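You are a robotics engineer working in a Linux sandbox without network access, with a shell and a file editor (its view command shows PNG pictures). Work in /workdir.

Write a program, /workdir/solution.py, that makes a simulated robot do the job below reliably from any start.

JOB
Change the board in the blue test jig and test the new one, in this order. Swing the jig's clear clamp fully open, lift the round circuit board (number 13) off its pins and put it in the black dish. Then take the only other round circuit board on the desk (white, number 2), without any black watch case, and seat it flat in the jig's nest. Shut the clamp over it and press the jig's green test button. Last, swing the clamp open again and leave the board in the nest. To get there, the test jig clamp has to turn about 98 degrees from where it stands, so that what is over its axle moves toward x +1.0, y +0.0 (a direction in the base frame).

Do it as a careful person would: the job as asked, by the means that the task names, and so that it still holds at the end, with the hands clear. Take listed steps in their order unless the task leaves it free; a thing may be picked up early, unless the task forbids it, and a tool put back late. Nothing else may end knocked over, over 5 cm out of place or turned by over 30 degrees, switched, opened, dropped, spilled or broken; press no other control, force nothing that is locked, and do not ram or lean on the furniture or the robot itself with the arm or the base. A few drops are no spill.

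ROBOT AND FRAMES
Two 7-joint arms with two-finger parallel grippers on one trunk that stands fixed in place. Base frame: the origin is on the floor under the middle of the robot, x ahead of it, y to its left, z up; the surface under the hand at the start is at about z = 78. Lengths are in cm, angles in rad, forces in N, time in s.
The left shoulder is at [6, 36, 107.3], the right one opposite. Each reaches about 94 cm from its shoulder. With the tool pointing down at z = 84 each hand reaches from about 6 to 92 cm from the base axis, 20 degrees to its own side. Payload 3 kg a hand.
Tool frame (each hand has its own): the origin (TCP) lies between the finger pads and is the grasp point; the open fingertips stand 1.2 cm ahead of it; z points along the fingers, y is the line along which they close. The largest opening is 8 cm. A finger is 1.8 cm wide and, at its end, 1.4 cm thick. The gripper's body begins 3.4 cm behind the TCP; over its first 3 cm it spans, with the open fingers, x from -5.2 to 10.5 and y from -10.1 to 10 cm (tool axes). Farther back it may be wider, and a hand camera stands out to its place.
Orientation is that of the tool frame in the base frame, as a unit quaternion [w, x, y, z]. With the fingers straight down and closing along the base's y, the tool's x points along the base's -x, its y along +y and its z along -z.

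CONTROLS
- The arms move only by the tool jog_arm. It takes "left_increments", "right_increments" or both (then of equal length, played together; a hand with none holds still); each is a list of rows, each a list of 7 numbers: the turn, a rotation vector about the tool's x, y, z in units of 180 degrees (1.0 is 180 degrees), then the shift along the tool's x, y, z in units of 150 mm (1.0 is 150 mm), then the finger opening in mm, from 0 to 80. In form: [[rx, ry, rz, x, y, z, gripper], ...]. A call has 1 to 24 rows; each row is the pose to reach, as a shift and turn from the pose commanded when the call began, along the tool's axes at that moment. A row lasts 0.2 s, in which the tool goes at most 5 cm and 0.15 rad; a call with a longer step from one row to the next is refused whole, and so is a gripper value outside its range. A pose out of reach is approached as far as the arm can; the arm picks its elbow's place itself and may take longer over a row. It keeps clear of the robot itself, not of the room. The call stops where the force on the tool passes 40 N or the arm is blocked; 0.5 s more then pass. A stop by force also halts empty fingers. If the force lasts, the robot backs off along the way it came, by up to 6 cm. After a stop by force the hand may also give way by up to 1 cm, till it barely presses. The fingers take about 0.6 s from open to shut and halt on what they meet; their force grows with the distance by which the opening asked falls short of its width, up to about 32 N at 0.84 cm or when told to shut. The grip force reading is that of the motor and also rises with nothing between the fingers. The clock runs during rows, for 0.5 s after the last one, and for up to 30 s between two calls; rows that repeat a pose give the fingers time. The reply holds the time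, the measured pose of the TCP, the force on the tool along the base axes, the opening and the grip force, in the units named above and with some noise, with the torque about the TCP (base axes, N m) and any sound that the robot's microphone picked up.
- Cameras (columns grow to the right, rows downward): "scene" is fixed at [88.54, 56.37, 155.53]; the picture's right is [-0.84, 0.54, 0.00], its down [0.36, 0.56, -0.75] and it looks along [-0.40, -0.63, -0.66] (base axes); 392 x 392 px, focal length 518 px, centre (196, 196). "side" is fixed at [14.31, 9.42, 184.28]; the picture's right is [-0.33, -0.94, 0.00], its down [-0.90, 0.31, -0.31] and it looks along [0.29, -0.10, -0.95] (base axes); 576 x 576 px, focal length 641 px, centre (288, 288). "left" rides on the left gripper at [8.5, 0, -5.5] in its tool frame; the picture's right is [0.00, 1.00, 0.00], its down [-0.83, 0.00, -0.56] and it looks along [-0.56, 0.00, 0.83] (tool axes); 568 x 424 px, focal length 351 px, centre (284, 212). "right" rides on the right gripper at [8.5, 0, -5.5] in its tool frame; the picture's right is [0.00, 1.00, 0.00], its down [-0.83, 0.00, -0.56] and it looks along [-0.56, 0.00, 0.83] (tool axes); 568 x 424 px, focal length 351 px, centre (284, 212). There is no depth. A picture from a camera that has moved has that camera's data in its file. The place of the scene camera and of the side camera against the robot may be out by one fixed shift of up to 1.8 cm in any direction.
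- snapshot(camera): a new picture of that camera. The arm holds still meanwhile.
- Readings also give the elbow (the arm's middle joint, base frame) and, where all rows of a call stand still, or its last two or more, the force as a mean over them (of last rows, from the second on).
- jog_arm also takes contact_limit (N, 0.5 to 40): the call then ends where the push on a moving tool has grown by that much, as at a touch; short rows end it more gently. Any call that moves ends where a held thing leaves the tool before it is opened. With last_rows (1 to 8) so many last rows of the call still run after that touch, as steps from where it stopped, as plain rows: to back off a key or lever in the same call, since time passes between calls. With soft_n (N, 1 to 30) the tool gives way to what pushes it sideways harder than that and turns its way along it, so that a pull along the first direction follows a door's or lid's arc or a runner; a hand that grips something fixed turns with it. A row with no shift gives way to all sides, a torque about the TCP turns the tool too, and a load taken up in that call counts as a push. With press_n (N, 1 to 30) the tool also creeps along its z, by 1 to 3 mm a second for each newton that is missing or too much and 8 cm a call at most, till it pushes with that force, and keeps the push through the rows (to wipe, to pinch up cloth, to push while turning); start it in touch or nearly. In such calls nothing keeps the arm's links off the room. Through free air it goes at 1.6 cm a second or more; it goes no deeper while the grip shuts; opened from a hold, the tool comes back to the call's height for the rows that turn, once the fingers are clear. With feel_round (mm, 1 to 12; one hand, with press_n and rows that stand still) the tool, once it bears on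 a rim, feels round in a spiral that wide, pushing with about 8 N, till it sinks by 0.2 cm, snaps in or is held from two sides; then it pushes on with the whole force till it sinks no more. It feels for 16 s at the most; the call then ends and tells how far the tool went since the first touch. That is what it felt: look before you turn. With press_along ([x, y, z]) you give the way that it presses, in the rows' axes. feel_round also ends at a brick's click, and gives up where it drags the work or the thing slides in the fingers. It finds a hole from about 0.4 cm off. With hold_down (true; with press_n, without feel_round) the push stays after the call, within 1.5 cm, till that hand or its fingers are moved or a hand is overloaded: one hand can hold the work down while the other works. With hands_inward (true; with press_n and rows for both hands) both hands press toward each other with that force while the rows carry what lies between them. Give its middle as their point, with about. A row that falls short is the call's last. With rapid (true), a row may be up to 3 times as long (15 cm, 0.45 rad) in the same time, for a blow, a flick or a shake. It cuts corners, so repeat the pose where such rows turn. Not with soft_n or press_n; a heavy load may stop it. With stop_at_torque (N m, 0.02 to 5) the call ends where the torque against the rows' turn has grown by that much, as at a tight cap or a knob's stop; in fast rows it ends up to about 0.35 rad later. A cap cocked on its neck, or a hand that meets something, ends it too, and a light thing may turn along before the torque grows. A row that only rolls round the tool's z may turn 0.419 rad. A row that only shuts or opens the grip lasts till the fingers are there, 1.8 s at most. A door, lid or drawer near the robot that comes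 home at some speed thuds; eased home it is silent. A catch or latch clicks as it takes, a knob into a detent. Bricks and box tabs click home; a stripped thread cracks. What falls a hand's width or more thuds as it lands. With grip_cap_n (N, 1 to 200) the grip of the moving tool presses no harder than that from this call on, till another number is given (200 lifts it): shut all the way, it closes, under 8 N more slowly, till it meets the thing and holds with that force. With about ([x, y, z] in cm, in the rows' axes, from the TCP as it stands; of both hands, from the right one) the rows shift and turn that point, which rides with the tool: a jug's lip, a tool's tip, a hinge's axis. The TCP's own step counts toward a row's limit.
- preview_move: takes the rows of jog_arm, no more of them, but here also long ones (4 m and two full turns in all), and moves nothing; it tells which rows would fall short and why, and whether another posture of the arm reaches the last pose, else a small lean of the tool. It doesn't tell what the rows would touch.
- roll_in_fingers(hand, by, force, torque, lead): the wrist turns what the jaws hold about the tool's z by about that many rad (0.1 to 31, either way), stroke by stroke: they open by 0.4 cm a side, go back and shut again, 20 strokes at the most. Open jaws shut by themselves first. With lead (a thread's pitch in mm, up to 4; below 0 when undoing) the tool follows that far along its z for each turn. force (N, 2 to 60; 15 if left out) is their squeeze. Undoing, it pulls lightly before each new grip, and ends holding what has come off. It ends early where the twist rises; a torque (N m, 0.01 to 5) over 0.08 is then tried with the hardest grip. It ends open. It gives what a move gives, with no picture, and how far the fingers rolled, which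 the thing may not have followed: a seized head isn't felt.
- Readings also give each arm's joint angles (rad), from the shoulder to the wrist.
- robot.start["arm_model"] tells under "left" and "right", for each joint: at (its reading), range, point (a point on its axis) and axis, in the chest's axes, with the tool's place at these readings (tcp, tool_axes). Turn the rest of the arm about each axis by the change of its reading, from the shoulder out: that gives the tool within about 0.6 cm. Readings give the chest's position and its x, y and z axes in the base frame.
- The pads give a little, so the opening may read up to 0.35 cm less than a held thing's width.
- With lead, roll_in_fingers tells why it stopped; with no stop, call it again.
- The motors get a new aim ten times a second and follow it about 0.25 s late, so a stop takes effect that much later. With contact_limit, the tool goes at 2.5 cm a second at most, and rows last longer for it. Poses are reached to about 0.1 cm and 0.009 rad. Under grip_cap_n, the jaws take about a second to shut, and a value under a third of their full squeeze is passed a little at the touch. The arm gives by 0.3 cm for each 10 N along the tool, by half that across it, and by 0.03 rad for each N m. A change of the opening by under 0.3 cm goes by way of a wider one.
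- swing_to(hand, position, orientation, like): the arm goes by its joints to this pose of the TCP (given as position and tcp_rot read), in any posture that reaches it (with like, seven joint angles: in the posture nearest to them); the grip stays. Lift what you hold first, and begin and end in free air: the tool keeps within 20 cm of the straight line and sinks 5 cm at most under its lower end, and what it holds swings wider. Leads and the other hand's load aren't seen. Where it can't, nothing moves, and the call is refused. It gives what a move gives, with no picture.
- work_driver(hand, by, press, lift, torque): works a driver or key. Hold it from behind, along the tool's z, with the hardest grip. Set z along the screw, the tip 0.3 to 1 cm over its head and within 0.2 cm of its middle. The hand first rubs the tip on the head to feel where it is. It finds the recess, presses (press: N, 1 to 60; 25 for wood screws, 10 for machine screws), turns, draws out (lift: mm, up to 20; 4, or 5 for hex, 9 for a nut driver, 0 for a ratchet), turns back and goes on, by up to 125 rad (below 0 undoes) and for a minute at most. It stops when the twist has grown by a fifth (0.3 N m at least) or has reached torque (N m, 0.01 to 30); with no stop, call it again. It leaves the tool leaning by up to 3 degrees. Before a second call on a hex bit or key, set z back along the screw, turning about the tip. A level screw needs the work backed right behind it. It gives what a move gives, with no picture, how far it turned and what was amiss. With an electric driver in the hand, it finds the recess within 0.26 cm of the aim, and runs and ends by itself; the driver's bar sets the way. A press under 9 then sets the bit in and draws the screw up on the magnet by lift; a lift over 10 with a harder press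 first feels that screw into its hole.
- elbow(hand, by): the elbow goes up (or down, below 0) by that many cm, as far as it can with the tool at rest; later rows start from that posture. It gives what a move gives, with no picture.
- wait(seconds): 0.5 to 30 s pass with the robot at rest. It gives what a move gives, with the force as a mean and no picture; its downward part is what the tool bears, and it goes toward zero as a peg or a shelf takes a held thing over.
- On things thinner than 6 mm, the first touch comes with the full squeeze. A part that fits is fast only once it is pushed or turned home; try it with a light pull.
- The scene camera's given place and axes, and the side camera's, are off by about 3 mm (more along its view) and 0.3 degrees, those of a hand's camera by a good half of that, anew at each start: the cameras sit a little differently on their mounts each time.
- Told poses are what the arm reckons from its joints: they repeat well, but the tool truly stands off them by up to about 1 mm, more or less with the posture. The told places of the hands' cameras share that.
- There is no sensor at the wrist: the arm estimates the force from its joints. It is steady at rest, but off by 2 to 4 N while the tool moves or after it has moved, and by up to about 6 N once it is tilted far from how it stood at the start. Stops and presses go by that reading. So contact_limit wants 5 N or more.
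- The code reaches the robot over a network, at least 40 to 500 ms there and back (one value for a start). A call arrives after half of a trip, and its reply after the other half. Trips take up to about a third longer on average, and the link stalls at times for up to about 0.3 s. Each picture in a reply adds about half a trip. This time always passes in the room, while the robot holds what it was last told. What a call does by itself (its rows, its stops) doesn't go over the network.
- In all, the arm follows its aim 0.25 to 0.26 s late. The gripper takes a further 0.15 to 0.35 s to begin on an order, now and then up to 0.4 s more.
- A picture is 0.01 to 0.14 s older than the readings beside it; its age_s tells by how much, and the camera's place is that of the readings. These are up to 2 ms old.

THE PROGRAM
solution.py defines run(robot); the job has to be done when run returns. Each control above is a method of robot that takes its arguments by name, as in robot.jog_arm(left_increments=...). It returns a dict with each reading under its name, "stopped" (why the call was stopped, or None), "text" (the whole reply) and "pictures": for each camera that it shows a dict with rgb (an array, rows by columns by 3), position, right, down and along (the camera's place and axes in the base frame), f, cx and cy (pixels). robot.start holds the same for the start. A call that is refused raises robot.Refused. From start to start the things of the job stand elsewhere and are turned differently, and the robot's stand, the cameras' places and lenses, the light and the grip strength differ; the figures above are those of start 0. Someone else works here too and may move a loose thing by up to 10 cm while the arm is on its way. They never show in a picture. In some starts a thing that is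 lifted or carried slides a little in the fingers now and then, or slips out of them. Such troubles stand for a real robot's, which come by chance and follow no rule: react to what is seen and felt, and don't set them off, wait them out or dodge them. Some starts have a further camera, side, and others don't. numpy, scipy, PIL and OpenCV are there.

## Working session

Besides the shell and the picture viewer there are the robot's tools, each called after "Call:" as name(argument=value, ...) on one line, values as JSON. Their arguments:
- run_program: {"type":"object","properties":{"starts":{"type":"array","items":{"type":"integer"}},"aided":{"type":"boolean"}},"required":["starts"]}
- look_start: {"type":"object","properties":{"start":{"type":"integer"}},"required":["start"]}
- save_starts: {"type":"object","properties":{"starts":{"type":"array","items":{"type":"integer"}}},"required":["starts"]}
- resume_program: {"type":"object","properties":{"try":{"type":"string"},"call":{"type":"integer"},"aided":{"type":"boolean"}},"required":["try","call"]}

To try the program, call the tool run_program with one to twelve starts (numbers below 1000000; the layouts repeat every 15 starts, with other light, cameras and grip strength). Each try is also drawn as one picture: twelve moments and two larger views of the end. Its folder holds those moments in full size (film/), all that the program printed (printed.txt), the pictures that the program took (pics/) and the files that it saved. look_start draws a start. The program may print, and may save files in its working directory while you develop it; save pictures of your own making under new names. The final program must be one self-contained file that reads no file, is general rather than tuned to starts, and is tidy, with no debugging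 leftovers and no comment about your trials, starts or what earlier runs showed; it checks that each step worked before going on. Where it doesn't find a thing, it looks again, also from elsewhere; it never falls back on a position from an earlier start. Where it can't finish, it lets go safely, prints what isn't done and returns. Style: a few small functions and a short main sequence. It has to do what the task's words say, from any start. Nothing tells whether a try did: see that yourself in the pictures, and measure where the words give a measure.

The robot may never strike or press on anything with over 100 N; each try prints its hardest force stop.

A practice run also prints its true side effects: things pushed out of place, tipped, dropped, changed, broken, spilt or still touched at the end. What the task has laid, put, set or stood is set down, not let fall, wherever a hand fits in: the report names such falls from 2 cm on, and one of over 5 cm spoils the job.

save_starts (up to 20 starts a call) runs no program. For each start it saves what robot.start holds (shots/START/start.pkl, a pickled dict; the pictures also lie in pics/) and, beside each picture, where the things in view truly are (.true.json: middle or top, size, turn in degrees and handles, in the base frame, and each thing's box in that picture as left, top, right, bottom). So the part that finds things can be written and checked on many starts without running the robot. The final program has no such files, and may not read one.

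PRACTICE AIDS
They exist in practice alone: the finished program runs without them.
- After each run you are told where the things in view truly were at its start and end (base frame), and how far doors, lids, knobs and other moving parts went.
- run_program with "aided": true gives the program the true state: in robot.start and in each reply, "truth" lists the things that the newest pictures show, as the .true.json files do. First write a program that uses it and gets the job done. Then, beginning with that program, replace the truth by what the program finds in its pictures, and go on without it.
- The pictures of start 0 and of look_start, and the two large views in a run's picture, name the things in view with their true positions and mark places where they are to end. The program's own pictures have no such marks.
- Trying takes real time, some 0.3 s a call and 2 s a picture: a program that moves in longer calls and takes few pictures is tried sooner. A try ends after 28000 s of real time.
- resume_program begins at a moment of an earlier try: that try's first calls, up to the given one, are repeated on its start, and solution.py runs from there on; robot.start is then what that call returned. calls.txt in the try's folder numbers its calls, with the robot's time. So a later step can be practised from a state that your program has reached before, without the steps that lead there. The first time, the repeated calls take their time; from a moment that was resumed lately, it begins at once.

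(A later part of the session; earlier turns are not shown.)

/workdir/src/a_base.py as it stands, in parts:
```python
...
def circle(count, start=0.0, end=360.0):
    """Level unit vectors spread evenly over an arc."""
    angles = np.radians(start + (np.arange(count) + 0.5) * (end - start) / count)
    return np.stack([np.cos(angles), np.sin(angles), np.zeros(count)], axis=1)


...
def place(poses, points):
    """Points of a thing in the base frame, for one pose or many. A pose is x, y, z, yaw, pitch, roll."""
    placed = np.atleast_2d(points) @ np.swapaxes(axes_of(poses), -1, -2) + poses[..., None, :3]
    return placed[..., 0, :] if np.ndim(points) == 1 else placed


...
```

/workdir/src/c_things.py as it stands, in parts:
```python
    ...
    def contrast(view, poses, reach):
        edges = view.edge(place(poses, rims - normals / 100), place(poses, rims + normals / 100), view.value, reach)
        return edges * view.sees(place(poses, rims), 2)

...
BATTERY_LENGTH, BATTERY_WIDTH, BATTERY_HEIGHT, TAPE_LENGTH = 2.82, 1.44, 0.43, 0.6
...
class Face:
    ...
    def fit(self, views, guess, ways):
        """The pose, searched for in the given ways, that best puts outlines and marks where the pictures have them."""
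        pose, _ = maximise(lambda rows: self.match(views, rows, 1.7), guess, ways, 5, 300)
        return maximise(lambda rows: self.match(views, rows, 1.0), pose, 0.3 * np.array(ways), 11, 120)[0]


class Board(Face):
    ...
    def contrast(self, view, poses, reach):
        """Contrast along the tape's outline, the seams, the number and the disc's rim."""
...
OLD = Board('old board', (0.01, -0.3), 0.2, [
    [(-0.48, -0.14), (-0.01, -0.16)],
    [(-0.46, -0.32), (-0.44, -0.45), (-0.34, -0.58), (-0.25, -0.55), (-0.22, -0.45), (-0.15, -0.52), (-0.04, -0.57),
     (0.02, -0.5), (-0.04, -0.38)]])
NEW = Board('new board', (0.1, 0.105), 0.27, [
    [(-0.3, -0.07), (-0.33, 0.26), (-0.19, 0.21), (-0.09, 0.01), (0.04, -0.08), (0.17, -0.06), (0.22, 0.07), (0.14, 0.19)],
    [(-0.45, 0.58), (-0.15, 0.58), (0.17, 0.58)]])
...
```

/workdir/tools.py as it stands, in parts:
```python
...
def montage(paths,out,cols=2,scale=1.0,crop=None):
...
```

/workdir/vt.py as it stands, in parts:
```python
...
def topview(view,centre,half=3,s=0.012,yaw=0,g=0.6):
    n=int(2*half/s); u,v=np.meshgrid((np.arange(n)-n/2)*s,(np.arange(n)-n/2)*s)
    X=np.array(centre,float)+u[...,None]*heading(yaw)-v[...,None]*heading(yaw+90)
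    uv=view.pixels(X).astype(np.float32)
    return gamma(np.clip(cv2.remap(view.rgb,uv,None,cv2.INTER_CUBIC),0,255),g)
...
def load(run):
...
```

```bash
cd /workdir && cat src/d_hand.py src/e_find.py
```

```text
# ---------------------------------------------------------------- the hands

TRAVEL_Z = DESK_Z + 17.0
ELBOW_UP = [0.0, -0.37, 0.0, 2.49, 0.0, 1.02, 0.0]


class Unfinished(Exception):
    """The job cannot go on."""


def leaning(yaw, lean):
    """Tool axes with the fingers down and the wrist leaning back from the heading yaw, toward the camera."""
    return turn('z', yaw) @ turn('y', -lean) @ DOWN


def above(position, axes, distance):
    """A tool pose backed off from the given one, so that the camera sees the place where the fingers will be."""
    return position + distance * axes @ [-0.31, 0.0, -0.95], axes


def straight(start, end, step):
    """Tool poses along the straight line from one to another."""
    shift, swing = end[0] - start[0], Rotation.from_matrix(start[1].T @ end[1]).as_rotvec()
    count = int(max(np.linalg.norm(shift) / step, np.linalg.norm(swing) / 0.12)) + 1
    return [(start[0] + share * shift, start[1] @ Rotation.from_rotvec(share * swing).as_matrix())
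            for share in np.arange(1, count + 1) / count]


class Hand:
    def __init__(self, robot, name):
        self.robot, self.name, self.side = robot, name, 1 if name == 'left' else -1
        self.shoulder = np.array([6.0, 36.0 * self.side])
        self.read(robot.start)
        self.gap = min(self.opening, 8.0)
        self.camera = camera_place(robot.start['pictures'][name], self.opening)
        self.load = None

    def read(self, reply):
        w, x, y, z = reply[self.name + '_tcp_rot']
        self.position = np.array(reply[self.name + '_position'], float)
        self.axes = Rotation.from_quat([x, y, z, w]).as_matrix()
        self.opening = reply[self.name + '_finger_gap']
        self.twisted = abs(reply[self.name + '_joint angles'][2]) > 0.6

    def rows(self, poses):
        rows = [[*Rotation.from_matrix(self.axes.T @ axes).as_rotvec() / np.pi,
                 *(position - self.position) @ self.axes / 15, 10 * self.gap] for position, axes in poses]
        return {self.name + '_increments': np.array(rows).tolist()}

    def reaches(self, position, axes):
        """Tells whether the arm could come down on this pose from where it is."""
        reply = self.robot.preview_move(**self.rows([above(position, axes, 8), (position, axes)]))
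        return f'{self.name} hand would fall short' not in reply

    def follow(self, poses, **options):
        """Goes through the poses, one row each; tells whether the hand got there."""
        for first in range(0, len(poses), 24):
            reply = self.robot.jog_arm(**self.rows(poses[first:first + 24]), **options)
            self.read(reply)
            position, axes = poses[:first + 24][-1]
            turned = Rotation.from_matrix(self.axes.T @ axes).magnitude()
            if reply['stopped'] or np.linalg.norm(position - self.position) > 0.7 or turned > 0.025:
                return False
        return True

    def move(self, position, axes=None, step=3.5, rest=2, **options):
        """Goes in a straight line, gently with a load, and rests there; tells whether the hand got there."""
        end = position, self.axes if axes is None else axes
        poses = straight((self.position, self.axes), end, min(step, 1.5) if self.load else step)
        return self.follow(poses + poses[-1:] * rest, **options)

    def rise(self, height):
        return self.move(self.position + height * UP, step=1.0)

    def descend(self, position, axes):
        """Comes down on a pose in short stages, each making up for what the last missed; stops at a touch."""
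        return all(self.move(position + height * UP, axes, step=0.6, contact_limit=8) for height in (1.5, 1.0, 0.5, 0.0))

    def settle(self):
        """Presses down lightly and feels round till what the hand holds sinks home."""
        self.move(self.position, press_n=5, feel_round=2, press_along=(-UP @ self.axes).tolist())

    def travel(self, position, axes):
        """Goes up, across above the things on the desk, and down."""
        way = []
        if apart(position, self.position) > 8 or np.trace(self.axes.T @ axes) < 2.5:
            if position[2] < TRAVEL_Z - 0.5:
                way.insert(0, (np.append(position[:2], TRAVEL_Z), axes))
            if self.position[2] < TRAVEL_Z - 0.5:
                way.insert(0, (np.append(self.position[:2], TRAVEL_Z), None))
        last = {'contact_limit': 10} if position[2] < TRAVEL_Z - 3 else {}
        return all(self.move(*pose) for pose in way) and self.move(position, axes, **last)

    def grip(self, gap, **options):
        """Sets the fingers and waits till they stand still."""
        self.gap = gap
        for _ in range(4):
            before = self.opening
            self.move(self.position, rest=4, **options)
            if abs(self.opening - gap) < 0.08 or abs(self.opening - before) < 0.03:
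                break

    def pinch(self, width, force):
        """Shuts the fingers; tells whether something of this width is between them."""
        self.grip(0, grip_cap_n=force)
        return abs(self.opening - width) < 0.25

    def let_go(self):
        """Opens the fingers just enough, and lifts them clear."""
        self.grip(min(self.opening + 0.45, 8.0))
        self.load = None
        self.rise(4.0)

    def view(self):
        return View(self.robot.snapshot(camera=self.name)['pictures'][self.name], self.position + self.axes @ self.camera)

    def look(self, target, distance, yaw=0.0, elevation=None):
        """A picture of the target, taken along the heading yaw: steeply near the trunk, less so far from it."""
        axes = leaning(yaw, 56 - (elevation or np.interp(np.hypot(*target[:2]), [30, 80], [80, 60])))
        self.gap = self.gap if self.load else 8.0
        self.travel(target[:3] - axes @ (CAMERA_PLACE + distance * CAMERA_AXES[2]), axes)
        return self.view()

    def park(self):
        """Takes an empty hand out of the way, and untwists its arm there."""
        aside = np.array([48.0, 36.0 * self.side, DESK_Z + 28])
        if self.load:
            return
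        if np.linalg.norm(self.position - aside) > 2:
            self.travel(aside, DOWN)
        if self.twisted and self.position[2] > aside[2] - 5:
            self.read(self.robot.swing_to(hand=self.name, position=aside.tolist(), orientation=[0, 0, 1, 0], like=ELBOW_UP))


# ---------------------------------------------------------------- holding a board

STEEP, LOW = 12.0, 3.5
LEAN = 21
CARRY_Z = DESK_Z + JIG_HEIGHT + 2.6
BOARD_GRIP_N = 15
RIM_AHEAD = 0.75
MEETING_POINT = np.array([45.0, 0.0, TRAVEL_Z])
FINGER_EDGE = np.array([0.9, 0.0, 1.2])
HAND_OUTLINE = np.array([[x, y, 1.2] for x in (-0.9, 0.9) for y in (-3, 3)]
                        + [[x, y, z] for x, z in ((9.9, -4.7), (-5.2, -3.4)) for y in (-3, 0, 3)]
                        + [[x, y, -3.4] for x in (-2.5, 2.5) for y in range(-10, 11, 2)])


def clashes(position, axes, jig):
    """Tells whether a part of a hand at this pose would meet the desk, the jig or its open clamp."""
    outline = (position + HAND_OUTLINE @ axes.T - jig[:3]) @ axes_of(jig)
    return any(np.all((outline > low) & (outline < high), axis=1).any() for low, high in OBSTACLES)


class BatteryGrip:
    """A way to hold a board by its battery with the fingers' lowest edges, clear of its other parts."""

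    def __init__(self, board, side, edge, width, handicap, lean):
        self.side, self.width, self.handicap, self.lean = side, width, handicap, lean
        self.edge = board.battery + [*edge, 0.14]

    def tool_pose(self, pose):
        axes = axes_of(pose) @ leaning(self.side, self.lean)
        return place(pose, self.edge) - axes @ FINGER_EDGE, axes


class RimGrip:
    """A way to hold a board that lies upside down or wedged: with the fingers straight down on both sides of its rim."""
    width = 2 * BOARD_RADIUS

    def __init__(self, yaw):
        self.yaw = yaw

    def tool_pose(self, pose):
        return pose[:3] + RIM_AHEAD * UP, leaning(self.yaw, 0)


def grips(hand, board, pose, jig):
    """The grips that the hand can get at, the handiest first: the most upright one from each side of the battery, then the rim."""
    def clear(grip, slack=0.0):
        position, axes = grip.tool_pose(pose)
        return not clashes(position + slack * UP, axes, jig)

    found = []
    for way in ((180, (-0.32, 0), BATTERY_WIDTH, 0), (0, (-1.1, 0), BATTERY_WIDTH, 40),
                (-90, (0, 0.62), BATTERY_LENGTH, 40), (90, (0, -0.62), BATTERY_LENGTH, 40)):
        found += list(filter(clear, (BatteryGrip(board, *way, LEAN + more) for more in (0, 5, 11))))[:1]
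    found.sort(key=lambda grip: abs(wrap(pose[3] + grip.side - jig[3])) + grip.handicap)
    yaws = jig[3] + np.array([0, 45, -45, 90]) if is_level(pose) else [wrap(bearing(axes_of(pose)[:, 2]), 180)]
    found = ([] if is_upside_down(pose) else found) + [grip for grip in map(RimGrip, yaws) if clear(grip, 0.6)]
    return (grip for grip in found if hand.reaches(*grip.tool_pose(pose)))


class Load:
    """A board in a hand."""

    def __init__(self, hand, grip, pose):
        self.hand, self.grip, self.by_rim = hand, grip, isinstance(grip, RimGrip)
        self.taken_at = hand.position, hand.axes
        self.keep(pose)

    def keep(self, pose):
        self.offset, self.axes = (pose[:3] - self.hand.position) @ self.hand.axes, self.hand.axes.T @ axes_of(pose)

    def pose(self):
        angles = Rotation.from_matrix(self.hand.axes @ self.axes).as_euler('ZYX', degrees=True)
        return np.append(self.hand.position + self.hand.axes @ self.offset, angles)

    def pass_to(self, hand):
        pose = self.pose()
        self.hand.load, self.hand, hand.load = None, hand, self
        self.keep(pose)

    def refit(self, board, view):
        """Follows what the board has shifted in the fingers, as far as the hand's picture can tell."""
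        pose, across = self.pose(), self.hand.axes[:, 1]
        fitted = board.fit([view], pose, [[*0.15 * across, 0], [0, 0, 0.25, 0], [0, 0, 0, 3]])
        LOG('refit', (fitted - pose)[:3] @ axes_of(pose), fitted[3] - pose[3], np.array([*map(support, board.contrast(view, fitted, 1.3))]))
        if board.match([view], fitted) > 1.2:
            self.keep(fitted)

    def level_at(self, target, yaw):
        """The tool's pose that holds the board at the target as it is to lie, with the hand on the heading yaw."""
        axes = leaning(yaw, 0) if self.by_rim else turn('z', yaw - self.grip.side) @ self.axes.T
        return target - axes @ self.offset, axes

    def carry(self, position, axes, jig):
        """Goes just over the jig's height and round the clamp, so that a board that slips has not far to fall."""
        hand = self.hand
        if self.pose()[2] < CARRY_Z - 0.3 and not hand.rise(CARRY_Z - self.pose()[2]):
            return False
        start, end, across = (hand.position, hand.axes), (position, axes), heading(jig[3] + 90)
        beside = position + np.clip((hand.position - position) @ across, -15, 15) * across, axes
        for way in ([start, end], [start, beside, end]):
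            if not any(clashes(*pose, jig) for leg in zip(way, way[1:]) for pose in straight(*leg, 1.0)):
                LOG('carry', len(way))
                return all(hand.move(*pose) for pose in way[1:])
        LOG('carry high')
        return hand.travel(position, axes)

    def put_back(self):
        if self.hand.travel(*above(*self.taken_at, LOW)):
            self.hand.descend(*self.taken_at)
        self.hand.let_go()


# ---------------------------------------------------------------- finding things

SURVEY = [np.array([x, y, DESK_Z + 2]) for x in (72.0, 42.0) for y in (-30.0, 0.0, 30.0)]


class Bench:
    """Both hands, and where the things were last seen."""

    def __init__(self, robot):
        self.robot = robot
        self.hands = [Hand(robot, 'left'), Hand(robot, 'right')]
        self.cameras = [name for name in ('side', 'scene') if name in robot.start['pictures']]
        self.seen = {}
        self.nest_view = None
        self.swerves = itertools.cycle([0, 60, -60, 110, -110])

    def hand_for(self, point):
        """The hand that carries something, else the one on the point's side; the other one makes way."""
        hand, other = sorted(self.hands, key=lambda hand: (not hand.load, hand.side * point[1] < 0))
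        other.park()
        if hand.twisted:
            hand.park()
        return hand

    def leads(self, name, candidates):
        """Places to look at: where the thing was last, then what the fixed cameras and a survey of the desk suggest."""
        if name in self.seen:
            yield self.seen[name]
        for yaw in (0, 25):
            for hand in self.hands:
                hand.park()
            views = [View(self.robot.snapshot(camera=camera)['pictures'][camera]) for camera in self.cameras]
            found = [candidates(view) for view in views]
            yield from (poses[rank] for rank in range(2) for poses in found if rank < len(poses))
            for spot in SURVEY:
                yield from candidates(self.hand_for(spot).look(spot, 30, yaw if spot[1] <= 0 else -yaw))[:2]

    def find(self, name, candidates, examine):
        """The thing's pose, the hand that looks at it and that hand's picture."""
        for lead in self.leads(name, candidates):
            hand = self.hand_for(lead)
            pose, view = examine(hand, lead)
            LOG('find', name, lead, pose, T('circuit board') if 'board' in name else '')
            if pose is not None:
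                self.seen[name] = pose
                return pose, hand, view
        raise Unfinished(f'the {name} is nowhere to be seen')

    def jig(self):
        def examine(hand, lead):
            for _ in range(3):
                view = hand.look(place(lead, [-0.5, -1.5, 0]), 22, lead[3], 61)
                found = jig_candidates(view)
                if not found:
                    break
                if apart(found[0], lead) < 1.5 and abs(wrap(found[0][3] - lead[3])) < 6:
                    return fit_jig([view], found[0]), view
                lead = found[0]
            return None, None

        return self.find('jig', jig_candidates, examine)

    def view_nest(self, hand):
        """Keeps a picture of the nest, taken along the way on which this hand brings a board down."""
        jig = self.seen['jig']
        hand.travel(*above(jig[:3] + 1.6 * UP, leaning(jig[3], LEAN), STEEP))
        self.nest_view = hand.view()

    def dish(self):
        def examine(hand, lead):
            view = hand.look(lead, 26)
            return fit_dish(view, lead), view

        return self.find('dish', dish_candidates, examine)

    def board(self, board):
        """A board that has been in a hand may also lie upside down."""
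        def upside_down(view, *where):
            poses = UNDERSIDE.candidates(view, *where) if board.name in self.seen else []
            return [pose for pose in poses if board is OLD or apart(pose, self.seen[OLD.name]) > 3]

        def candidates(view):
            poses = board.candidates(view)
            return poses[:1] + upside_down(view)[:1] + poses[1:]

        def guesses(view, lead):
            yield from board.candidates(view, lead, 20)[:2]
            yield from upside_down(view, lead, 20)[:2]

        def examine(hand, lead):
            first = hand.look(np.append(lead[:2], DESK_Z + 3), 25)
            for guess in guesses(first, lead):
                face, grip = face_up(board, guess), next(grips(hand, board, guess, self.seen['jig']), None)
                over = grip and hand.travel(*above(*grip.tool_pose(guess), STEEP))
                view = hand.view() if over else hand.look(guess, 19, 0, 85)
                pose = face.fit([first, view], guess, lying(first, guess, 1.5))
                pose = face.fit([first, view], pose, np.diag([0.3, 0.3, 0.8, 10, 25, 25]))
                LOG('  guess', guess, pose, pose[4:], np.array([*map(support, face.contrast(view, pose, 1.3))]))
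                if face.is_at([first, view], pose):
                    return pose, view
            return None, None

        return self.find(board.name, candidates, examine)
```

```bash
cd /workdir && cat src/f_job.py src/z_dev.py && cat vt.py t4.py t4b.py lg2.sh ed.py && ls exp runs
```

```text
# ---------------------------------------------------------------- the job

TRIES = 12


def attempts(what):
    yield from range(TRIES)
    raise Unfinished(f'{TRIES} tries to {what} failed')


def swing_clamp(bench, goal):
    """Swings the clamp by its knob till it is seen to stand at the goal, SHUT or OPEN; gives what the display says then."""
    def on_knob(angle):
        axes = leaning(jig[3], 15 - 0.25 * angle)
        return place(jig, HINGE + turn('y', angle) @ KNOB) - 0.35 * axes[:, 2], axes

    for _ in attempts('swing the clamp'):
        jig, hand, view = bench.jig()
        angle = clamp_angle(view, jig)
        LOG('clamp', angle, read_display(view, jig))
        angle = SHUT if angle < 3 else OPEN if angle > 94 else angle
        if angle == goal:
            return read_display(view, jig)
        position, axes = on_knob(angle)
        hand.gap = 3.5
        if hand.travel(position + 4 * UP, axes) and hand.descend(position, axes):
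            if hand.pinch(2 * KNOB_RADIUS, 4):
                end = goal + 1.5 * np.sign(goal - angle)
                hand.follow([on_knob(step) for step in [*np.linspace(angle, end, 23)[1:], end, end]])
            hand.grip(3.0)
        hand.rise(5.0)


def drag_clear(bench, pose, hand):
    """Draws a board that no grip can get at a little way from the jig, with shut fingers on top of it; each time another way."""
    jig = bench.seen['jig']
    way = bearing(pose[:3] - place(jig, DISPLAY)) + next(bench.swerves)
    position, axes = pose[:3] + (BATTERY_HEIGHT + FINGER_EDGE[2]) * UP, leaning(wrap(way, 180), 0)
    LOG('drag', way)
    if clashes(position + 0.6 * UP, axes, jig) or not hand.reaches(position, axes):
        return
    hand.gap = 0
    if hand.travel(position + 5 * UP, axes):
        hand.descend(position, axes)
    if hand.position[2] < position[2] + 0.8:
        hand.move(hand.position + 3.5 * heading(way), step=0.4, press_n=5, contact_limit=12)
    hand.rise(5.0)


def pick_board(bench, board, pose, hand, steep):
    """Takes a board, in another way if something stops the hand; hand.load tells whether that worked."""
    face = face_up(board, pose)
    for grip in grips(hand, board, pose, bench.seen['jig']):
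        hand.gap = grip.width + 0.9
        if not hand.travel(*above(*grip.tool_pose(pose), LOW)):
            continue
        low = hand.view()
        pose = face.fit([steep, low], pose, lying(steep, pose, 0.7))
        pose = face.fit([steep, low], pose, np.diag([0.15, 0.15, 0.15, 2, 8, 8]))
        LOG('pick', vars(grip).get('side', 'rim'), pose, pose[4:], np.array([*map(support, face.contrast(low, pose, 1.3))]))
        if face.match([low], pose) < 1.0:
            return
        position, axes = grip.tool_pose(pose)
        hand.descend(position, axes)
        arrived = np.linalg.norm(hand.position - position) < 0.25
        if arrived and hand.pinch(grip.width, BOARD_GRIP_N):
            hand.load = Load(hand, grip, pose)
        else:
            hand.grip(grip.width + 0.9)
        LOG('grip', arrived, bool(hand.load), hand.opening, hand.position - position)
        hand.rise(2.6)
        if arrived:
            return
    drag_clear(bench, pose, hand)


def turn_over(giver, taker):
    """Passes a board that is held by its rim to the other hand, which faces the first and so holds it the other way up."""
    def facing(hand, distance):
        axes = turn('x', -90 * hand.side) @ DOWN @ turn('z', 45)
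        return MEETING_POINT - (RIM_AHEAD + distance) * axes[:, 2], axes

    grip = giver.load.grip
    taker.gap = grip.width + 1.2
    met = (taker.travel(*facing(taker, 8)) and giver.travel(*facing(giver, 0))
           and taker.move(*facing(taker, 0), step=0.6, contact_limit=10))
    if met and taker.pinch(grip.width, BOARD_GRIP_N):
        giver.grip(grip.width + 1.2)
        giver.load.pass_to(taker)
    else:
        taker.grip(grip.width + 1.2)
    LOG('handed', met, bool(taker.load), taker.opening, T('circuit board'))
    for hand in sorted((giver, taker), key=lambda hand: bool(hand.load)):
        hand.move(*facing(hand, 8))
        hand.move(MEETING_POINT + [0, (12 if hand.load else 30) * hand.side, 0], DOWN)


def lay_on_panel(bench, hand):
    """Sets the held board on a bare part of the jig, where it lies flat and the fingers have room."""
    load, jig = hand.load, bench.seen['jig']
    position, axes = load.level_at(place(jig, FREE_SPOT), jig[3])
    if load.carry(position + 2.5 * UP, axes, jig):
        hand.descend(position, axes)
        hand.let_go()


def lay_in_dish(bench, hand):
    """Lowers the held board into the dish as far as the fingers fit; near its shoulder the arm needs the hand upright."""
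    def over(dish, height):
        lean = np.interp(apart(dish, hand.shoulder), [25, 44], [-15, LEAN])
        axes = leaning(yaw, lean)
        return dish[:3] + height * UP - axes @ hand.load.offset, axes

    dish, jig = bench.seen['dish'], bench.seen['jig']
    for yaw in hand.side * np.array([0, -45, -90, 45, 0]):
        if hand.reaches(*over(dish, 0)):
            break
    if not hand.load.carry(*above(*over(dish, 0), 4.2), jig):
        return
    found = fit_dish(hand.view(), dish)
    LOG('dish', yaw, found)
    if found is not None and apart(found, dish) > 1.5:
        bench.seen['dish'] = found
        return
    dish = bench.dish()[0] if found is None else found
    if hand.travel(*over(dish, 2.5)):
        hand.move(*over(dish, -0.1), step=0.4, contact_limit=6)
        hand.let_go()


def lay_in_nest(bench, hand):
    """Measures the ring and the held board with the same camera, and lowers the one into the other."""
    load, jig = hand.load, bench.seen['jig']
    if not load.carry(*above(*load.level_at(jig[:3], jig[3]), LOW), jig):
        return
    low = hand.view()
    jig = fit_jig([low, bench.nest_view], jig, buttons=())
    if jig is None:
        bench.jig()
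        bench.view_nest(hand)
        return
    load.refit(NEW, low)
    hand.descend(*load.level_at(place(jig, SEAT) + 0.4 * UP, jig[3]))
    LOG('over nest', hand.name, jig, load.pose() - jig)
    if load.pose()[2] < jig[2] + 1.0:
        hand.settle()
        LOG('nest', load.pose() - jig)
        hand.let_go()


def put_down(bench, board):
    """Lays the held board where it belongs, or where it can be gripped better; notes where it left the fingers."""
    for hand in [hand for hand in bench.hands if hand.load]:
        load = hand.load
        lay = lay_in_dish if board is OLD else lay_on_panel if load.by_rim else lay_in_nest
        for _ in attempts(f'lay the {board.name} down'):
            if not (hand.load and hand.pinch(load.grip.width, BOARD_GRIP_N)):
                break
            lay(bench, hand)
            bench.seen[board.name] = load.pose()
        hand.load = None


def open_clamp(bench):
    return swing_clamp(bench, OPEN)


def move_old_board(bench):
    bench.seen[OLD.name] = bench.seen['jig']
    for _ in attempts('put the old board in the dish'):
        dish = bench.dish()[0]
        found = bench.board(OLD)
        if apart(found[0], dish) < DISH_RADIUS - BOARD_RADIUS:
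            return
        pick_board(bench, OLD, *found)
        put_down(bench, OLD)


def seat_new_board(bench):
    """The jig says LID OPEN in place of NO BOARD only when a board lies flat on its pins."""
    for _ in attempts('seat the new board'):
        pose, hand, view = bench.board(NEW)
        bench.view_nest(hand)
        pick_board(bench, NEW, pose, hand, view)
        if hand.load and is_upside_down(pose) and is_level(pose):
            turn_over(hand, next(other for other in bench.hands if other is not hand))
        put_down(bench, NEW)
        if apart(bench.seen[NEW.name], bench.seen['jig']) < 3:
            jig, _, view = bench.jig()
            LOG('check', read_display(view, jig), T('circuit board')[-1:], NEW.fit([view], np.append(jig[:3] + 0.1 * UP, bench.seen[NEW.name][3:]), [0.3, 0.3, 0, 5]) - jig)
            if read_display(view, jig) == 'LID OPEN':
                return


def clamp_new_board(bench):
    """The jig says READY only when its clamp is shut on a board."""
    for _ in attempts('shut the clamp on the new board'):
        if swing_clamp(bench, SHUT) == 'READY':
            return
        open_clamp(bench)
        seat_new_board(bench)


def press_test(bench):
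    for attempt in attempts('press the test button'):
        jig, hand, view = bench.jig()
        words = read_display(view, jig)
        LOG('test', words)
        if words in ('TEST 2', 'PASS', 'FAIL'):
            bench.robot.wait(seconds=5)
            return
        if words == 'READY':
            position, axes = place(jig, TEST) + FINGER_EDGE[2] * UP, leaning(jig[3], 0)
            hand.gap = 0
            if hand.travel(position + 4 * UP, axes) and hand.descend(position + 0.4 * UP, axes):
                hand.move(position - min(0.22 + 0.08 * attempt, 0.5) * UP, step=0.25, rest=1, contact_limit=15)
            hand.rise(3.0)


def release_new_board(bench):
    if open_clamp(bench) != 'LID OPEN':
        seat_new_board(bench)


STEPS = [('open the clamp', open_clamp),
         ('put the old board in the dish', move_old_board),
         ('seat the new board', seat_new_board),
         ('shut the clamp', clamp_new_board),
         ('press the test button', press_test),
         ('open the clamp again', release_new_board)]


def run(robot):
    bench = Bench(robot)
    for done, (_, step) in enumerate(STEPS):
        try:
            step(bench)
        except (Unfinished, robot.Refused) as trouble:
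            print(f'Stopped: {trouble}. Not done:', '; '.join(name for name, _ in STEPS[done:]))
            break
    for hand in bench.hands:
        if hand.load:
            hand.load.put_back()
        hand.park()


import pickle, time
REC=[]; TRUTH=[None]
np.set_printoptions(precision=2,suppress=True,linewidth=200)
def T(name,key='centre'):
    return [(t.get(key,t.get('top')),t.get('yaw'),t.get('tilt',t.get('now'))) for t in (TRUTH[0] or []) if t['name']==name]
def LOG(*a):
    f=lambda x: ('%.2f'%x if isinstance(x,(float,np.floating)) else np.array2string(x[:4],precision=2,suppress_small=True).replace('  ',' ') if isinstance(x,np.ndarray) else '['+' '.join(map(f,x))+']' if isinstance(x,list) else str(x))
    LOGS.append('#%d t=%.0f '%(len(REC),CLOCK[0])+' '.join(map(f,a)))
SLIP=globals().get("SLIP",[0,0]); RNG=np.random.default_rng(); LOGS=[]; CLOCK=[0]
class Spy:
    def __init__(s,robot): s.r=robot; s.start=robot.start; s.Refused=robot.Refused; s.last=robot.start
    def jog_arm(s,**k):
        import sys
        f=sys._getframe(1); names=[]
        while f: names.append(f.f_code.co_name); f=f.f_back
        key=[n for n in k if n.endswith('increments')][0]; rows=np.array(k[key]); slip=False
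        if SLIP[0]>0 and 'carry' in names and 'put_back' not in names:
            w,x,y,z=s.last[key.replace('increments','tcp_rot')]; A=Rotation.from_quat([x,y,z,w]).as_matrix()
            lat=np.linalg.norm((rows[:,3:6]@A.T*15)[:,:2],axis=1); hit=np.nonzero((np.diff(lat,prepend=0)>0.5)&(RNG.random(len(lat))<SLIP[1]))[0]
            if len(hit) and hit[0]+4<=len(rows):
                rows=rows[:hit[0]+4]; rows[hit[0]:,6]=10*s.last[key.replace('increments','finger_gap')]+8; k[key]=rows.tolist(); slip=True; SLIP[0]-=1
        r=s.r.jog_arm(**k)
        if slip: r=dict(r,stopped='EMULATED SLIP')
        s.last=r; CLOCK[0]=r['clock']; TRUTH[0]=r.get('truth')
        if r['stopped']: LOG('  STOP',r['stopped'][:90])
        for l in r['text'].split('\n'):
            if l.startswith('heard') or 'short' in l[:200]: LOG('  ',l[:120])
        return r
    def snapshot(s,camera):
        import sys
        r=s.r.snapshot(camera=camera); TRUTH[0]=r.get('truth')
        f=sys._getframe(1); tag=[]
        while f and len(tag)<5: tag.append(f.f_code.co_name); f=f.f_back
        REC.append(dict(pic=r['pictures'][camera],cam=camera,truth=r.get('truth'),tag='<'.join(t for t in tag if t not in('view','look','run','<module>')),
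            last={k:v for k,v in s.last.items() if k not in('pictures','text','truth','arm_model')}))
        return r
    def __getattr__(s,n): return getattr(s.r,n)
_run=run
def run(robot):
    try: _run(Spy(robot))
    finally: open('log.txt','w').write('\n'.join(LOGS)+'\n'); pickle.dump(dict(rec=REC,start={k:v for k,v in robot.start.items()}),open('rec.pkl','wb'))
from tools import *
import glob
for f in sorted(glob.glob('src/[a-c]_*.py')): exec(open(f).read())
def show(view,pts=(),centre=None,half=60,scale=6,g=0.6):
    im=gamma(np.clip(view.rgb,0,255),g)
    c=np.round(view.pixels(np.array(centre,float))).astype(int)
    M=np.array([[scale,0,(half-c[0])*scale],[0,scale,(half-c[1])*scale]],float)
    im=cv2.warpAffine(im,M,(2*half*scale,)*2,flags=cv2.INTER_CUBIC)
    for k,P in enumerate(pts):
        col=[(0,255,0),(255,0,255),(0,255,255),(255,255,0),(255,0,0)][k%5]
        for q in view.pixels(np.array(P,float).reshape(-1,3)):
            q=M@[q[0],q[1],1]; cv2.circle(im,(int(q[0]*8),int(q[1]*8)),10,col,-1,cv2.LINE_AA,3)
    return im
def topview(view,centre,half=3,s=0.012,yaw=0,g=0.6):
    n=int(2*half/s); u,v=np.meshgrid((np.arange(n)-n/2)*s,(np.arange(n)-n/2)*s)
    X=np.array(centre,float)+u[...,None]*heading(yaw)-v[...,None]*heading(yaw+90)
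    uv=view.pixels(X).astype(np.float32)
    return gamma(np.clip(cv2.remap(view.rgb,uv,None,cv2.INTER_CUBIC),0,255),g)
class Rec(dict):
    def __missing__(s,k):
        if k=='v': return View(s['pic'],s['o'])
        raise KeyError(k)
def load(run):
    d=pickle.load(open(f'runs/{run}/rec.pkl','rb')); st=d['start']
    sh={c:camera_place(st['pictures'][c],st[c+'_finger_gap']) for c in ('left','right')}
    d['rec']=[Rec(r) for r in d['rec']]
    for r in d['rec']:
        c=r['cam']; o=None
        if c in sh:
            w,x,y,z=r['last'][c+'_tcp_rot']; r['A']=Rotation.from_quat([x,y,z,w]).as_matrix(); r['P']=np.array(r['last'][c+'_position']); o=r['P']+r['A']@sh[c]
        r['o']=o
    return d['rec']
def tr(r,name): return [t for t in r['truth'] if t['name']==name]
np.set_printoptions(precision=2,suppress=True,linewidth=200)
BOARDS={'old board':OLD,'new board':NEW}
def rgb(r,g=0.7): return gamma(np.clip(r['v'].rgb,0,255),g)
from vt import *
import re,os,sys
rows=[]
for run in sorted(os.listdir('runs')):
    if int(run[:3])<23 or not os.path.exists(f'runs/{run}/rec.pkl') or run[:3] in('026','030'): continue
    R=load(run); L=open(f'runs/{run}/log.txt').read().split('\n'); first=None
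    for k,l in enumerate(L):
        if ' guess ' not in l: continue
        n=int(l[1:].split()[0])-1; A=[np.array(a.split(),float) for a in re.findall(r'\[([^]]*)\]',l)]
        if ' guess ' not in L[k-1] and not any(' guess ' in m for m in L[max([i for i in range(k) if ' find ' in L[i]]+[0]):k]): first=n-1
        if len(A[-1])==2: continue
        p=np.r_[A[1],A[2] if len(A)==4 else [0,0]]
        name=next(re.search('find (old|new)',m).group(1) for m in L[k:] if re.search('find (old|new)',m))
        b=OLD if name=='old' else NEW; r=R[n]
        if not r['truth']: continue
        B=tr(r,'circuit board'); d=[np.linalg.norm(np.array(t['centre'])-p[:3]) for t in B]
        lab='false'
        if d and min(d)<1.2:
            t=B[int(np.argmin(d))]; dy=abs(wrap(t['yaw']+(180 if name=='old' else 220)-p[3])); lab='true' if dy<10 and (len(B)<2 or int(np.argmin(d))==(name=='new')) else 'other'
        F=[np.r_[[*map(support,b.contrast(v,p,1.3))],b.likeness(v,p[None])] for v in (R[first]['v'],r['v'])]
        R[first].pop('v',0); r.pop('v',0)
        rows.append((lab,name,run,n,p,np.array(F)))
pickle.dump(rows,open('isat.pkl','wb'))
from vt import *
rows=pickle.load(open('isat.pkl','rb'))
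for how,f in(('close',lambda F:F[1]),('max',lambda F:F.max(0)),('mean',lambda F:F.mean(0))):
 print(how)
 for name in('old','new'):
  for lab in('true','other','false'):
    X=np.array([f(r[5]) for r in rows if r[0]==lab and r[1]==name])
    ok=(X[:,0]>0.42)&(X[:,2]>(0.2 if name=='old' else .27))&(X[:,3]>0.33)&(X[:,4]>1.1) if len(X) else 0
    if len(X): print('  ',name,lab,len(X),'pass',ok.sum(),*(('min',X.min(0)) if lab=='true' else ('max',X.max(0))))
#!/bin/bash
cd /workdir; ./lg.sh $(ls runs | grep "^$1") | sed -E 's/#[0-9]+ (t=[0-9]+ )? *//g; s/dish -?[0-9]+ \[[^]]*\]\|//g; s/carry [23]\|//g; s/  +/ /g'
def sub(f,a,b):
    f='/workdir/src/'+f; s=open(f).read(); assert s.count(a)==1,(f,a,s.count(a)); open(f,'w').write(s.replace(a,b))
exp:
collect.py
drift.py
feel.py
flip.py
prev.py
probe.py
rim.py
seat.py
slip.py
wedge.py

runs:
002_start0
003_start0
004_start0
005_start0
006_start0
007_start0
008_start0
009_start0
009_start1
009_start3
009_start9
010_start0
011_start0
012_start0
013_start0
014_start0
015_start1
015_start4
015_start9
016_start0
016_start5
017_start0
018_start1
018_start4
018_start9
019_start4
020_start4
021_start2
021_start9
022_start4
023_start3
023_start5
023_start6
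023_start7
024_start3
024_start7
025_start10
025_start11
025_start8
025_start9
026_start10
027_start10
027_start12
027_start13
028_start0
028_start10
028_start14
029_start3
030_start5
031_start10
031_start3
032_start3
033_start10
033_start6
034_start15
034_start16
034_start24
034_start26
034_start28
034_start29
035_start17
035_start19
035_start22
035_start27
036_start22
```

```bash
cd /workdir && cat runs/036_start22/log.txt | cut -c1-260 | grep -n -E 'guess|find old' | head -50; cat tools.py | head -40
```

```text
6:#9 t=50   guess [66.8 11.48 82.29 89.45] [66.65 11.48 82.58 90.63] [-1.46 2.07] [0.6 0.63 0.4 0.55]
7:#9 t=50 find old board [66.72 11.51 82.43 0.08] [66.65 11.48 82.58 90.63] [([66.7, 11.5, 82.5], -90.0, 0) ([74.6, -20.7, 79.5], -90.0, 0)]
13:#13 t=90   guess [46.79 13.28 78.93 0. ] [46.85 13.19 78.68 10.28] [ -6.48 177.32] [1.12 1.05]
14:#13 t=90 find old board [49.82 17.42 85.02 89.97] [46.85 13.19 78.68 10.28] [([46.9, 13.2, 78.4], 83.0, 180) ([74.6, -20.7, 79.5], -90.0, 0)]
20:#17 t=128   guess [ 48.43  7.44 79.18 -69.65] [ 48.63  7.34 78.39 -70.7 ] [0.47 1.73] [0.63 0.23 0.16 1.02]
21:#17 t=128 find old board [49.85 8.01 85.08 29.14] None [([48.6, 7.4, 78.4], 109.0, 0) ([74.6, -20.7, 79.5], -90.0, 0)]
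22:#21 t=160   guess [ 74.43 -20.72 79.8 152.26] [ 74.67 -20.71 79.5 149.29] [ 7.85 -6.51] [0.41 0.17 0.23 0.79]
23:#21 t=160 find old board [ 73.5 -20.24 81.94 151.99] [ 74.67 -20.71 79.5 149.29] [([48.6, 7.4, 78.4], 109.0, 0) ([74.6, -20.7, 79.5], -90.0, 0)]
27:#25 t=195   guess [ 75.58 -19.27 79.71 167.55] [ 75.74 -19.25 79.5 167.04] [ 1.41 -2.08] [0.37 0.09 0.24 0.93]
28:#25 t=195 find old board [ 74.67 -20.71 79.5 149.29] [ 75.74 -19.25 79.5 167.04] [([48.6, 7.4, 78.4], 109.0, 0) ([75.8, -19.2, 79.5], -73.0, 0)]
32:#29 t=230   guess [ 76.52 -17.72 78.54 162.52] [ 76.58 -17.89 78.42 157. ] [ 5.85 14.86] [0.46 0.26 0.06 0.73]
33:#29 t=230 find old board [ 75.74 -19.25 79.5 167.04] None [([48.6, 7.4, 78.4], 109.0, 0) ([76.4, -17.7, 78.8], -72.0, 17)]
34:#33 t=264   guess [ 76.32 -17.74 78.94 161.3 ] [ 76.41 -17.82 78.74 163.8 ] [ 1.74 14.59] [0.44 0.14 0.22 0.86]
35:#33 t=264 find old board [ 75.27 -17.79 80.76 146.85] [ 76.41 -17.82 78.74 163.8 ] [([48.6, 7.4, 78.4], 109.0, 0) ([76.4, -17.7, 78.8], -72.0, 17)]
39:#37 t=299   guess [ 76.28 -17.63  78.73 -191.03] [ 76.42 -17.64  78.5 -192.05] [ 0.33 -3.99] [0.38 0.24 0.15 0.77]
40:#37 t=299 find old board [ 76.41 -17.82 78.74 163.8 ] None [([48.6, 7.4, 78.4], 109.0, 0) ([76.5, -17.6, 78.4], -70.0, 0)]
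41:#41 t=330   guess [ 76.22 -17.64  78.74 -192.54] [ 76.44 -17.63  78.41 -192.3 ] [ 1.44 -2.37] [0.38 0.18 0.16 0.79]
42:#42 t=334   guess [ 71.26 -33.77 82.56  0. ] [ 71.  -33.31 83.12 22.89] [ 0.72 180.48] [0.23 0.41]
43:#42 t=334 find old board [ 74.47 -16.39  83.35 -201.4 ] None [([48.6, 7.4, 78.4], 109.0, 0) ([76.5, -17.6, 78.4], -70.0, 0)]
45:#44 t=344   guess [ 76.77 -17.79 77.33 158.73] [ 76.43 -17.67 78.35 161.16] [ 8.01 -12.4 ] [0.67 0.25 0.03 0.78]
46:#44 t=344 find old board [ 77.93 -17.03 79.59 165.19] None [([48.6, 7.4, 78.4], 109.0, 0) ([76.5, -17.6, 78.4], -70.0, 0)]
48:#45 t=349 find old board [55.89 32.2 82.81 0. ] None [([48.6, 7.4, 78.4], 109.0, 0) ([76.5, -17.6, 78.4], -70.0, 0)]
49:#48 t=377   guess [ 76.2 -17.63 78.82 170.54] [ 76.43 -17.62 78.46 167.45] [ 1.27 -3.47] [0.38 0.23 0.17 0.75]
50:#49 t=381   guess [ 71.48 -33.89 82.61  0. ] [ 71.51 -33.93 82.53 -8.33] [ -1.21 182.05] [0.3 0.25]
51:#49 t=381 find old board [ 76.24 -17.73 78.67 173.47] None [([48.6, 7.4, 78.4], 109.0, 0) ([76.5, -17.6, 78.4], -70.0, 0)]
52:#51 t=391   guess [ 76.1 -17.72 78.9 169.18] [ 76.53 -17.67 78.33 167.49] [ 2.09 -3.03] [0.38 0.2 0.16 0.76]
53:#51 t=391 find old board [ 73.08 -20.09  82.77 -215.96] None [([48.6, 7.4, 78.4], 109.0, 0) ([76.5, -17.6, 78.4], -70.0, 0)]
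54:#54 t=421   guess [ 76.13 -17.56  78.94 -194.85] [ 76.27 -17.57  78.71 -192.34] [-0.93 -1.76] [0.36 0.16 0.21 0.78]
55:#54 t=421 find old board [ 76.15 -17.8  78.46 -210.75] [ 76.27 -17.57  78.71 -192.34] [([48.6, 7.4, 78.4], 109.0, 0) ([76.5, -17.6, 78.4], -70.0, 0)]
78:#64 t=591   guess [ 77.95 -20.52 78.85 175.6 ] [ 78.08 -20.6  78.67 168.54] [-0.32 -1.47] [0.39 0.1 0.19 0.89]
79:#65 t=595   guess [ 71.37 -33.98 82.79  0. ] [ 71.06 -33.5  83.48 23.3 ] [ 3.7 181.8] [0.25 0.4 ]
80:#65 t=595 find old board [ 76.27 -17.57  78.71 -192.34] None [([48.6, 7.4, 78.4], 109.0, 0) ([78.3, -20.6, 78.4], -70.0, 0)]
81:#69 t=620   guess [ 77.93 -20.63 78.88 169.87] [ 78.07 -20.61 78.64 168.85] [ 0.83 -3.05] [0.38 0.17 0.17 0.84]
82:#69 t=620 find old board [ 76.51 -19.65 82.22 162.26] None [([48.6, 7.4, 78.4], 109.0, 0) ([78.3, -20.6, 78.4], -70.0, 0)]
83:#71 t=628   guess [ 78.1  -20.56  78.75 -189.86] [ 78.04 -20.64  78.62 -199.96] [ 2.04 -10.78] [0.49 0.28 0.06 0.64]
84:#72 t=632   guess [ 72.09 -34.36 82.58  0. ] [ 72.08 -34.35 82.6  -1.34] [ -0.61 182.55] [0.39 0.29]
85:#72 t=632 find old board [ 80.44 -18.86 81.91 168.41] None [([48.6, 7.4, 78.4], 109.0, 0) ([78.3, -20.6, 78.4], -70.0, 0)]
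87:#74 t=646   guess [89.9 31.45 76.65 0. ] [90.81 31.73 75.44 1.87] [ 21.19 171.72] [0.06 0.26]
88:#74 t=646 find old board [83.16 25.45 78.57 0. ] None [([48.6, 7.4, 78.4], 109.0, 0) ([78.3, -20.6, 78.4], -70.0, 0)]
89:#77 t=667   guess [ 77.99 -20.57 78.81 171.47] [ 78.01 -20.64 78.62 161.86] [ 2.67 -8.87] [0.47 0.33 0.06 0.65]
90:#77 t=667 find old board [ 77.52 -20.95  79.28 -192.1 ] None [([48.6, 7.4, 78.4], 109.0, 0) ([78.3, -20.6, 78.4], -70.0, 0)]
91:#80 t=695   guess [ 77.93 -20.6  78.9 169.18] [ 78.01 -20.58 78.81 168.26] [-0.75 -3.98] [0.38 0.2 0.17 0.86]
92:#80 t=695 find old board [ 77.34 -19.61 79.8 171.2 ] None [([48.6, 7.4, 78.4], 109.0, 0) ([78.3, -20.6, 78.4], -70.0, 0)]
94:#83 t=719   guess [84.41 33.95 76.76 0. ] [84.6 33.94 76.15 13.04] [ 8.77 127.36] [0.66 0.47]
95:#83 t=719 find old board [86.96 24.88 78.54 0. ] None [([48.6, 7.4, 78.4], 109.0, 0) ([78.3, -20.6, 78.4], -70.0, 0)]
96:#87 t=752   guess [ 48.35  7.36 79.12 -70.83] [ 48.55  7.32 78.5 -71.31] [-1.3  0.81] [0.66 0.26 0.12 1.07]
97:#87 t=752 find old board [ 47.97  7.06 79.64 -66.68] None [([48.6, 7.4, 78.4], 109.0, 0) ([78.3, -20.6, 78.4], -70.0, 0)]
98:#90 t=775   guess [ 48.42  7.41 78.85 -69.99] [ 48.56  7.32 78.51 -70.14] [-0.51 0.6 ] [0.66 0.28 0.12 1.03]
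99:#90 t=775 find old board [ 47.92  8.34 79.66 -71.58] None [([48.6, 7.4, 78.4], 109.0, 0) ([78.3, -20.6, 78.4], -70.0, 0)]
100:#92 t=789   guess [ 48.5  7.85 79.18 -70.19] [ 48.64  7.35 78.38 -71.48] [-2.24 0.99] [0.65 0.44 0.21 0.95]
import json,pickle,numpy as np,cv2
def truth(s):
    return json.load(open(f'shots/{s}/pics/000_scene.true.json'))['things']
def alltruth(s):
    import glob
    out={}
    for f in glob.glob(f'shots/{s}/pics/*.true.json'):
        for t in json.load(open(f))['things']:
            c=t.get('centre',t.get('top'))
            out[(t['name'],tuple(c))]=t
    return list(out.values())
def start(s): return pickle.load(open(f'shots/{s}/start.pkl','rb'))
def loadpic(path):
    p=json.load(open(path.replace('.png','.json')))
    for k in ('position','right','down','along'): p[k]=np.array(p[k])
    p['rgb']=cv2.imread(path)[...,::-1].copy()
    return p
def montage(paths,out,cols=2,scale=1.0,crop=None):
    ims=[]
    for p in paths:
        im=cv2.imread(p) if isinstance(p,str) else p[...,::-1].copy()
        if crop: im=im[crop[1]:crop[3],crop[0]:crop[2]]
        im=cv2.resize(im,None,fx=scale,fy=scale,interpolation=cv2.INTER_CUBIC if scale>1 else cv2.INTER_AREA)
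        if isinstance(p,str): cv2.putText(im,'/'.join(p.split('/')[-3::2]),(3,12),0,0.4,(0,255,255),1)
        ims.append(im)
    h=max(i.shape[0] for i in ims); w=max(i.shape[1] for i in ims)
    ims=[np.pad(i,((0,h-i.shape[0]),(0,w-i.shape[1]),(0,0))) for i in ims]
    while len(ims)%cols: ims.append(np.zeros_like(ims[0]))
    cv2.imwrite(out,np.vstack([np.hstack(ims[i:i+cols]) for i in range(0,len(ims),cols)]))
def proj(p,X):
    d=np.asarray(X,float)-p['position']; z=d@p['along']
    return np.stack([p['cx']+p['f']*(d@p['right'])/z, p['cy']+p['f']*(d@p['down'])/z],-1)
def ortho(p,o,a,b,n=600,s=0.04):
    u,v=np.meshgrid((np.arange(n)-n/2)*s,(np.arange(n)-n/2)*s)
    X=np.array(o,float)+u[...,None]*np.array(a,float)+v[...,None]*np.array(b,float)
    uv=(proj(p,X)-0.5).astype(np.float32)
    return cv2.remap(p['rgb'],uv[...,0],uv[...,1],cv2.INTER_CUBIC)
def grid(im,s,step=1.0,col=(0,255,255)):
    im=im.copy(); n=im.shape[0]; o=im.copy()
    k=int(n/2*s/step)
```

```bash
cd /workdir && cat > t29.py <<'E'
from vt import *
R=load('036_start22')
ims=[]
def tv(r,b,p):
    v=r['v']; c=place(p,np.array([0,0,BATTERY_HEIGHT])); s=0.0125; half=2.1
    im=topview(v,c,half,s,p[3],0.9).copy(); n=im.shape[0]; o=im.copy()
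    for P in (b.number[0],b.seams[0],b.tape[0]):
        for q in P: cv2.circle(o,(int(n/2+q[0]/s),int(n/2-q[1]/s)),1,(0,255,0),-1)
    return [im,o]
for n,b,p in [(8,OLD,[66.65,11.48,82.58,90.63,0,0]),(16,OLD,[48.63,7.34,78.39,-70.7,0,0]),(86,OLD,[48.55,7.32,78.5,-71.31,0,0]),(20,OLD,[74.67,-20.71,79.5,149.29,0,0]),(20,NEW,[74.6,-20.7,79.5,130,0,0]),(15,OLD,[48.63,7.34,78.39,-70.7,0,0])]:
    p=np.array(p,float); p=b.fit([R[n]['v']],p,[0.3,0.3,0,10])
    print(n,R[n]['tag'],p,np.array([*map(support,b.contrast(R[n]['v'],p,1.3))]))
    ims+=tv(R[n],b,p)
montage(ims,'o.png',4)
E
python3 t29.py
```

```text
8 examine<find<board<move_old_board [66.66 11.48 82.58 89.79  0.    0.  ] [0.61 0.53 0.4  0.55]
16 examine<find<board<move_old_board [ 48.6    7.3   78.39 -70.25   0.     0.  ] [0.63 0.3  0.09 0.98]
86 examine<find<board<move_old_board [ 48.55   7.32  78.5  -69.98   0.     0.  ] [0.67 0.3  0.11 1.03]
20 examine<find<board<move_old_board [ 74.61 -20.72  79.5  146.65   0.     0.  ] [0.45 0.12 0.22 0.85]
20 examine<find<board<move_old_board [ 74.64 -20.71  79.5  131.58   0.     0.  ] [0.57 0.68 0.75 0.87]
15 examine<find<board [ 48.62   7.39  78.39 -70.44   0.     0.  ] [0.63 0.22 0.22 0.97]
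```

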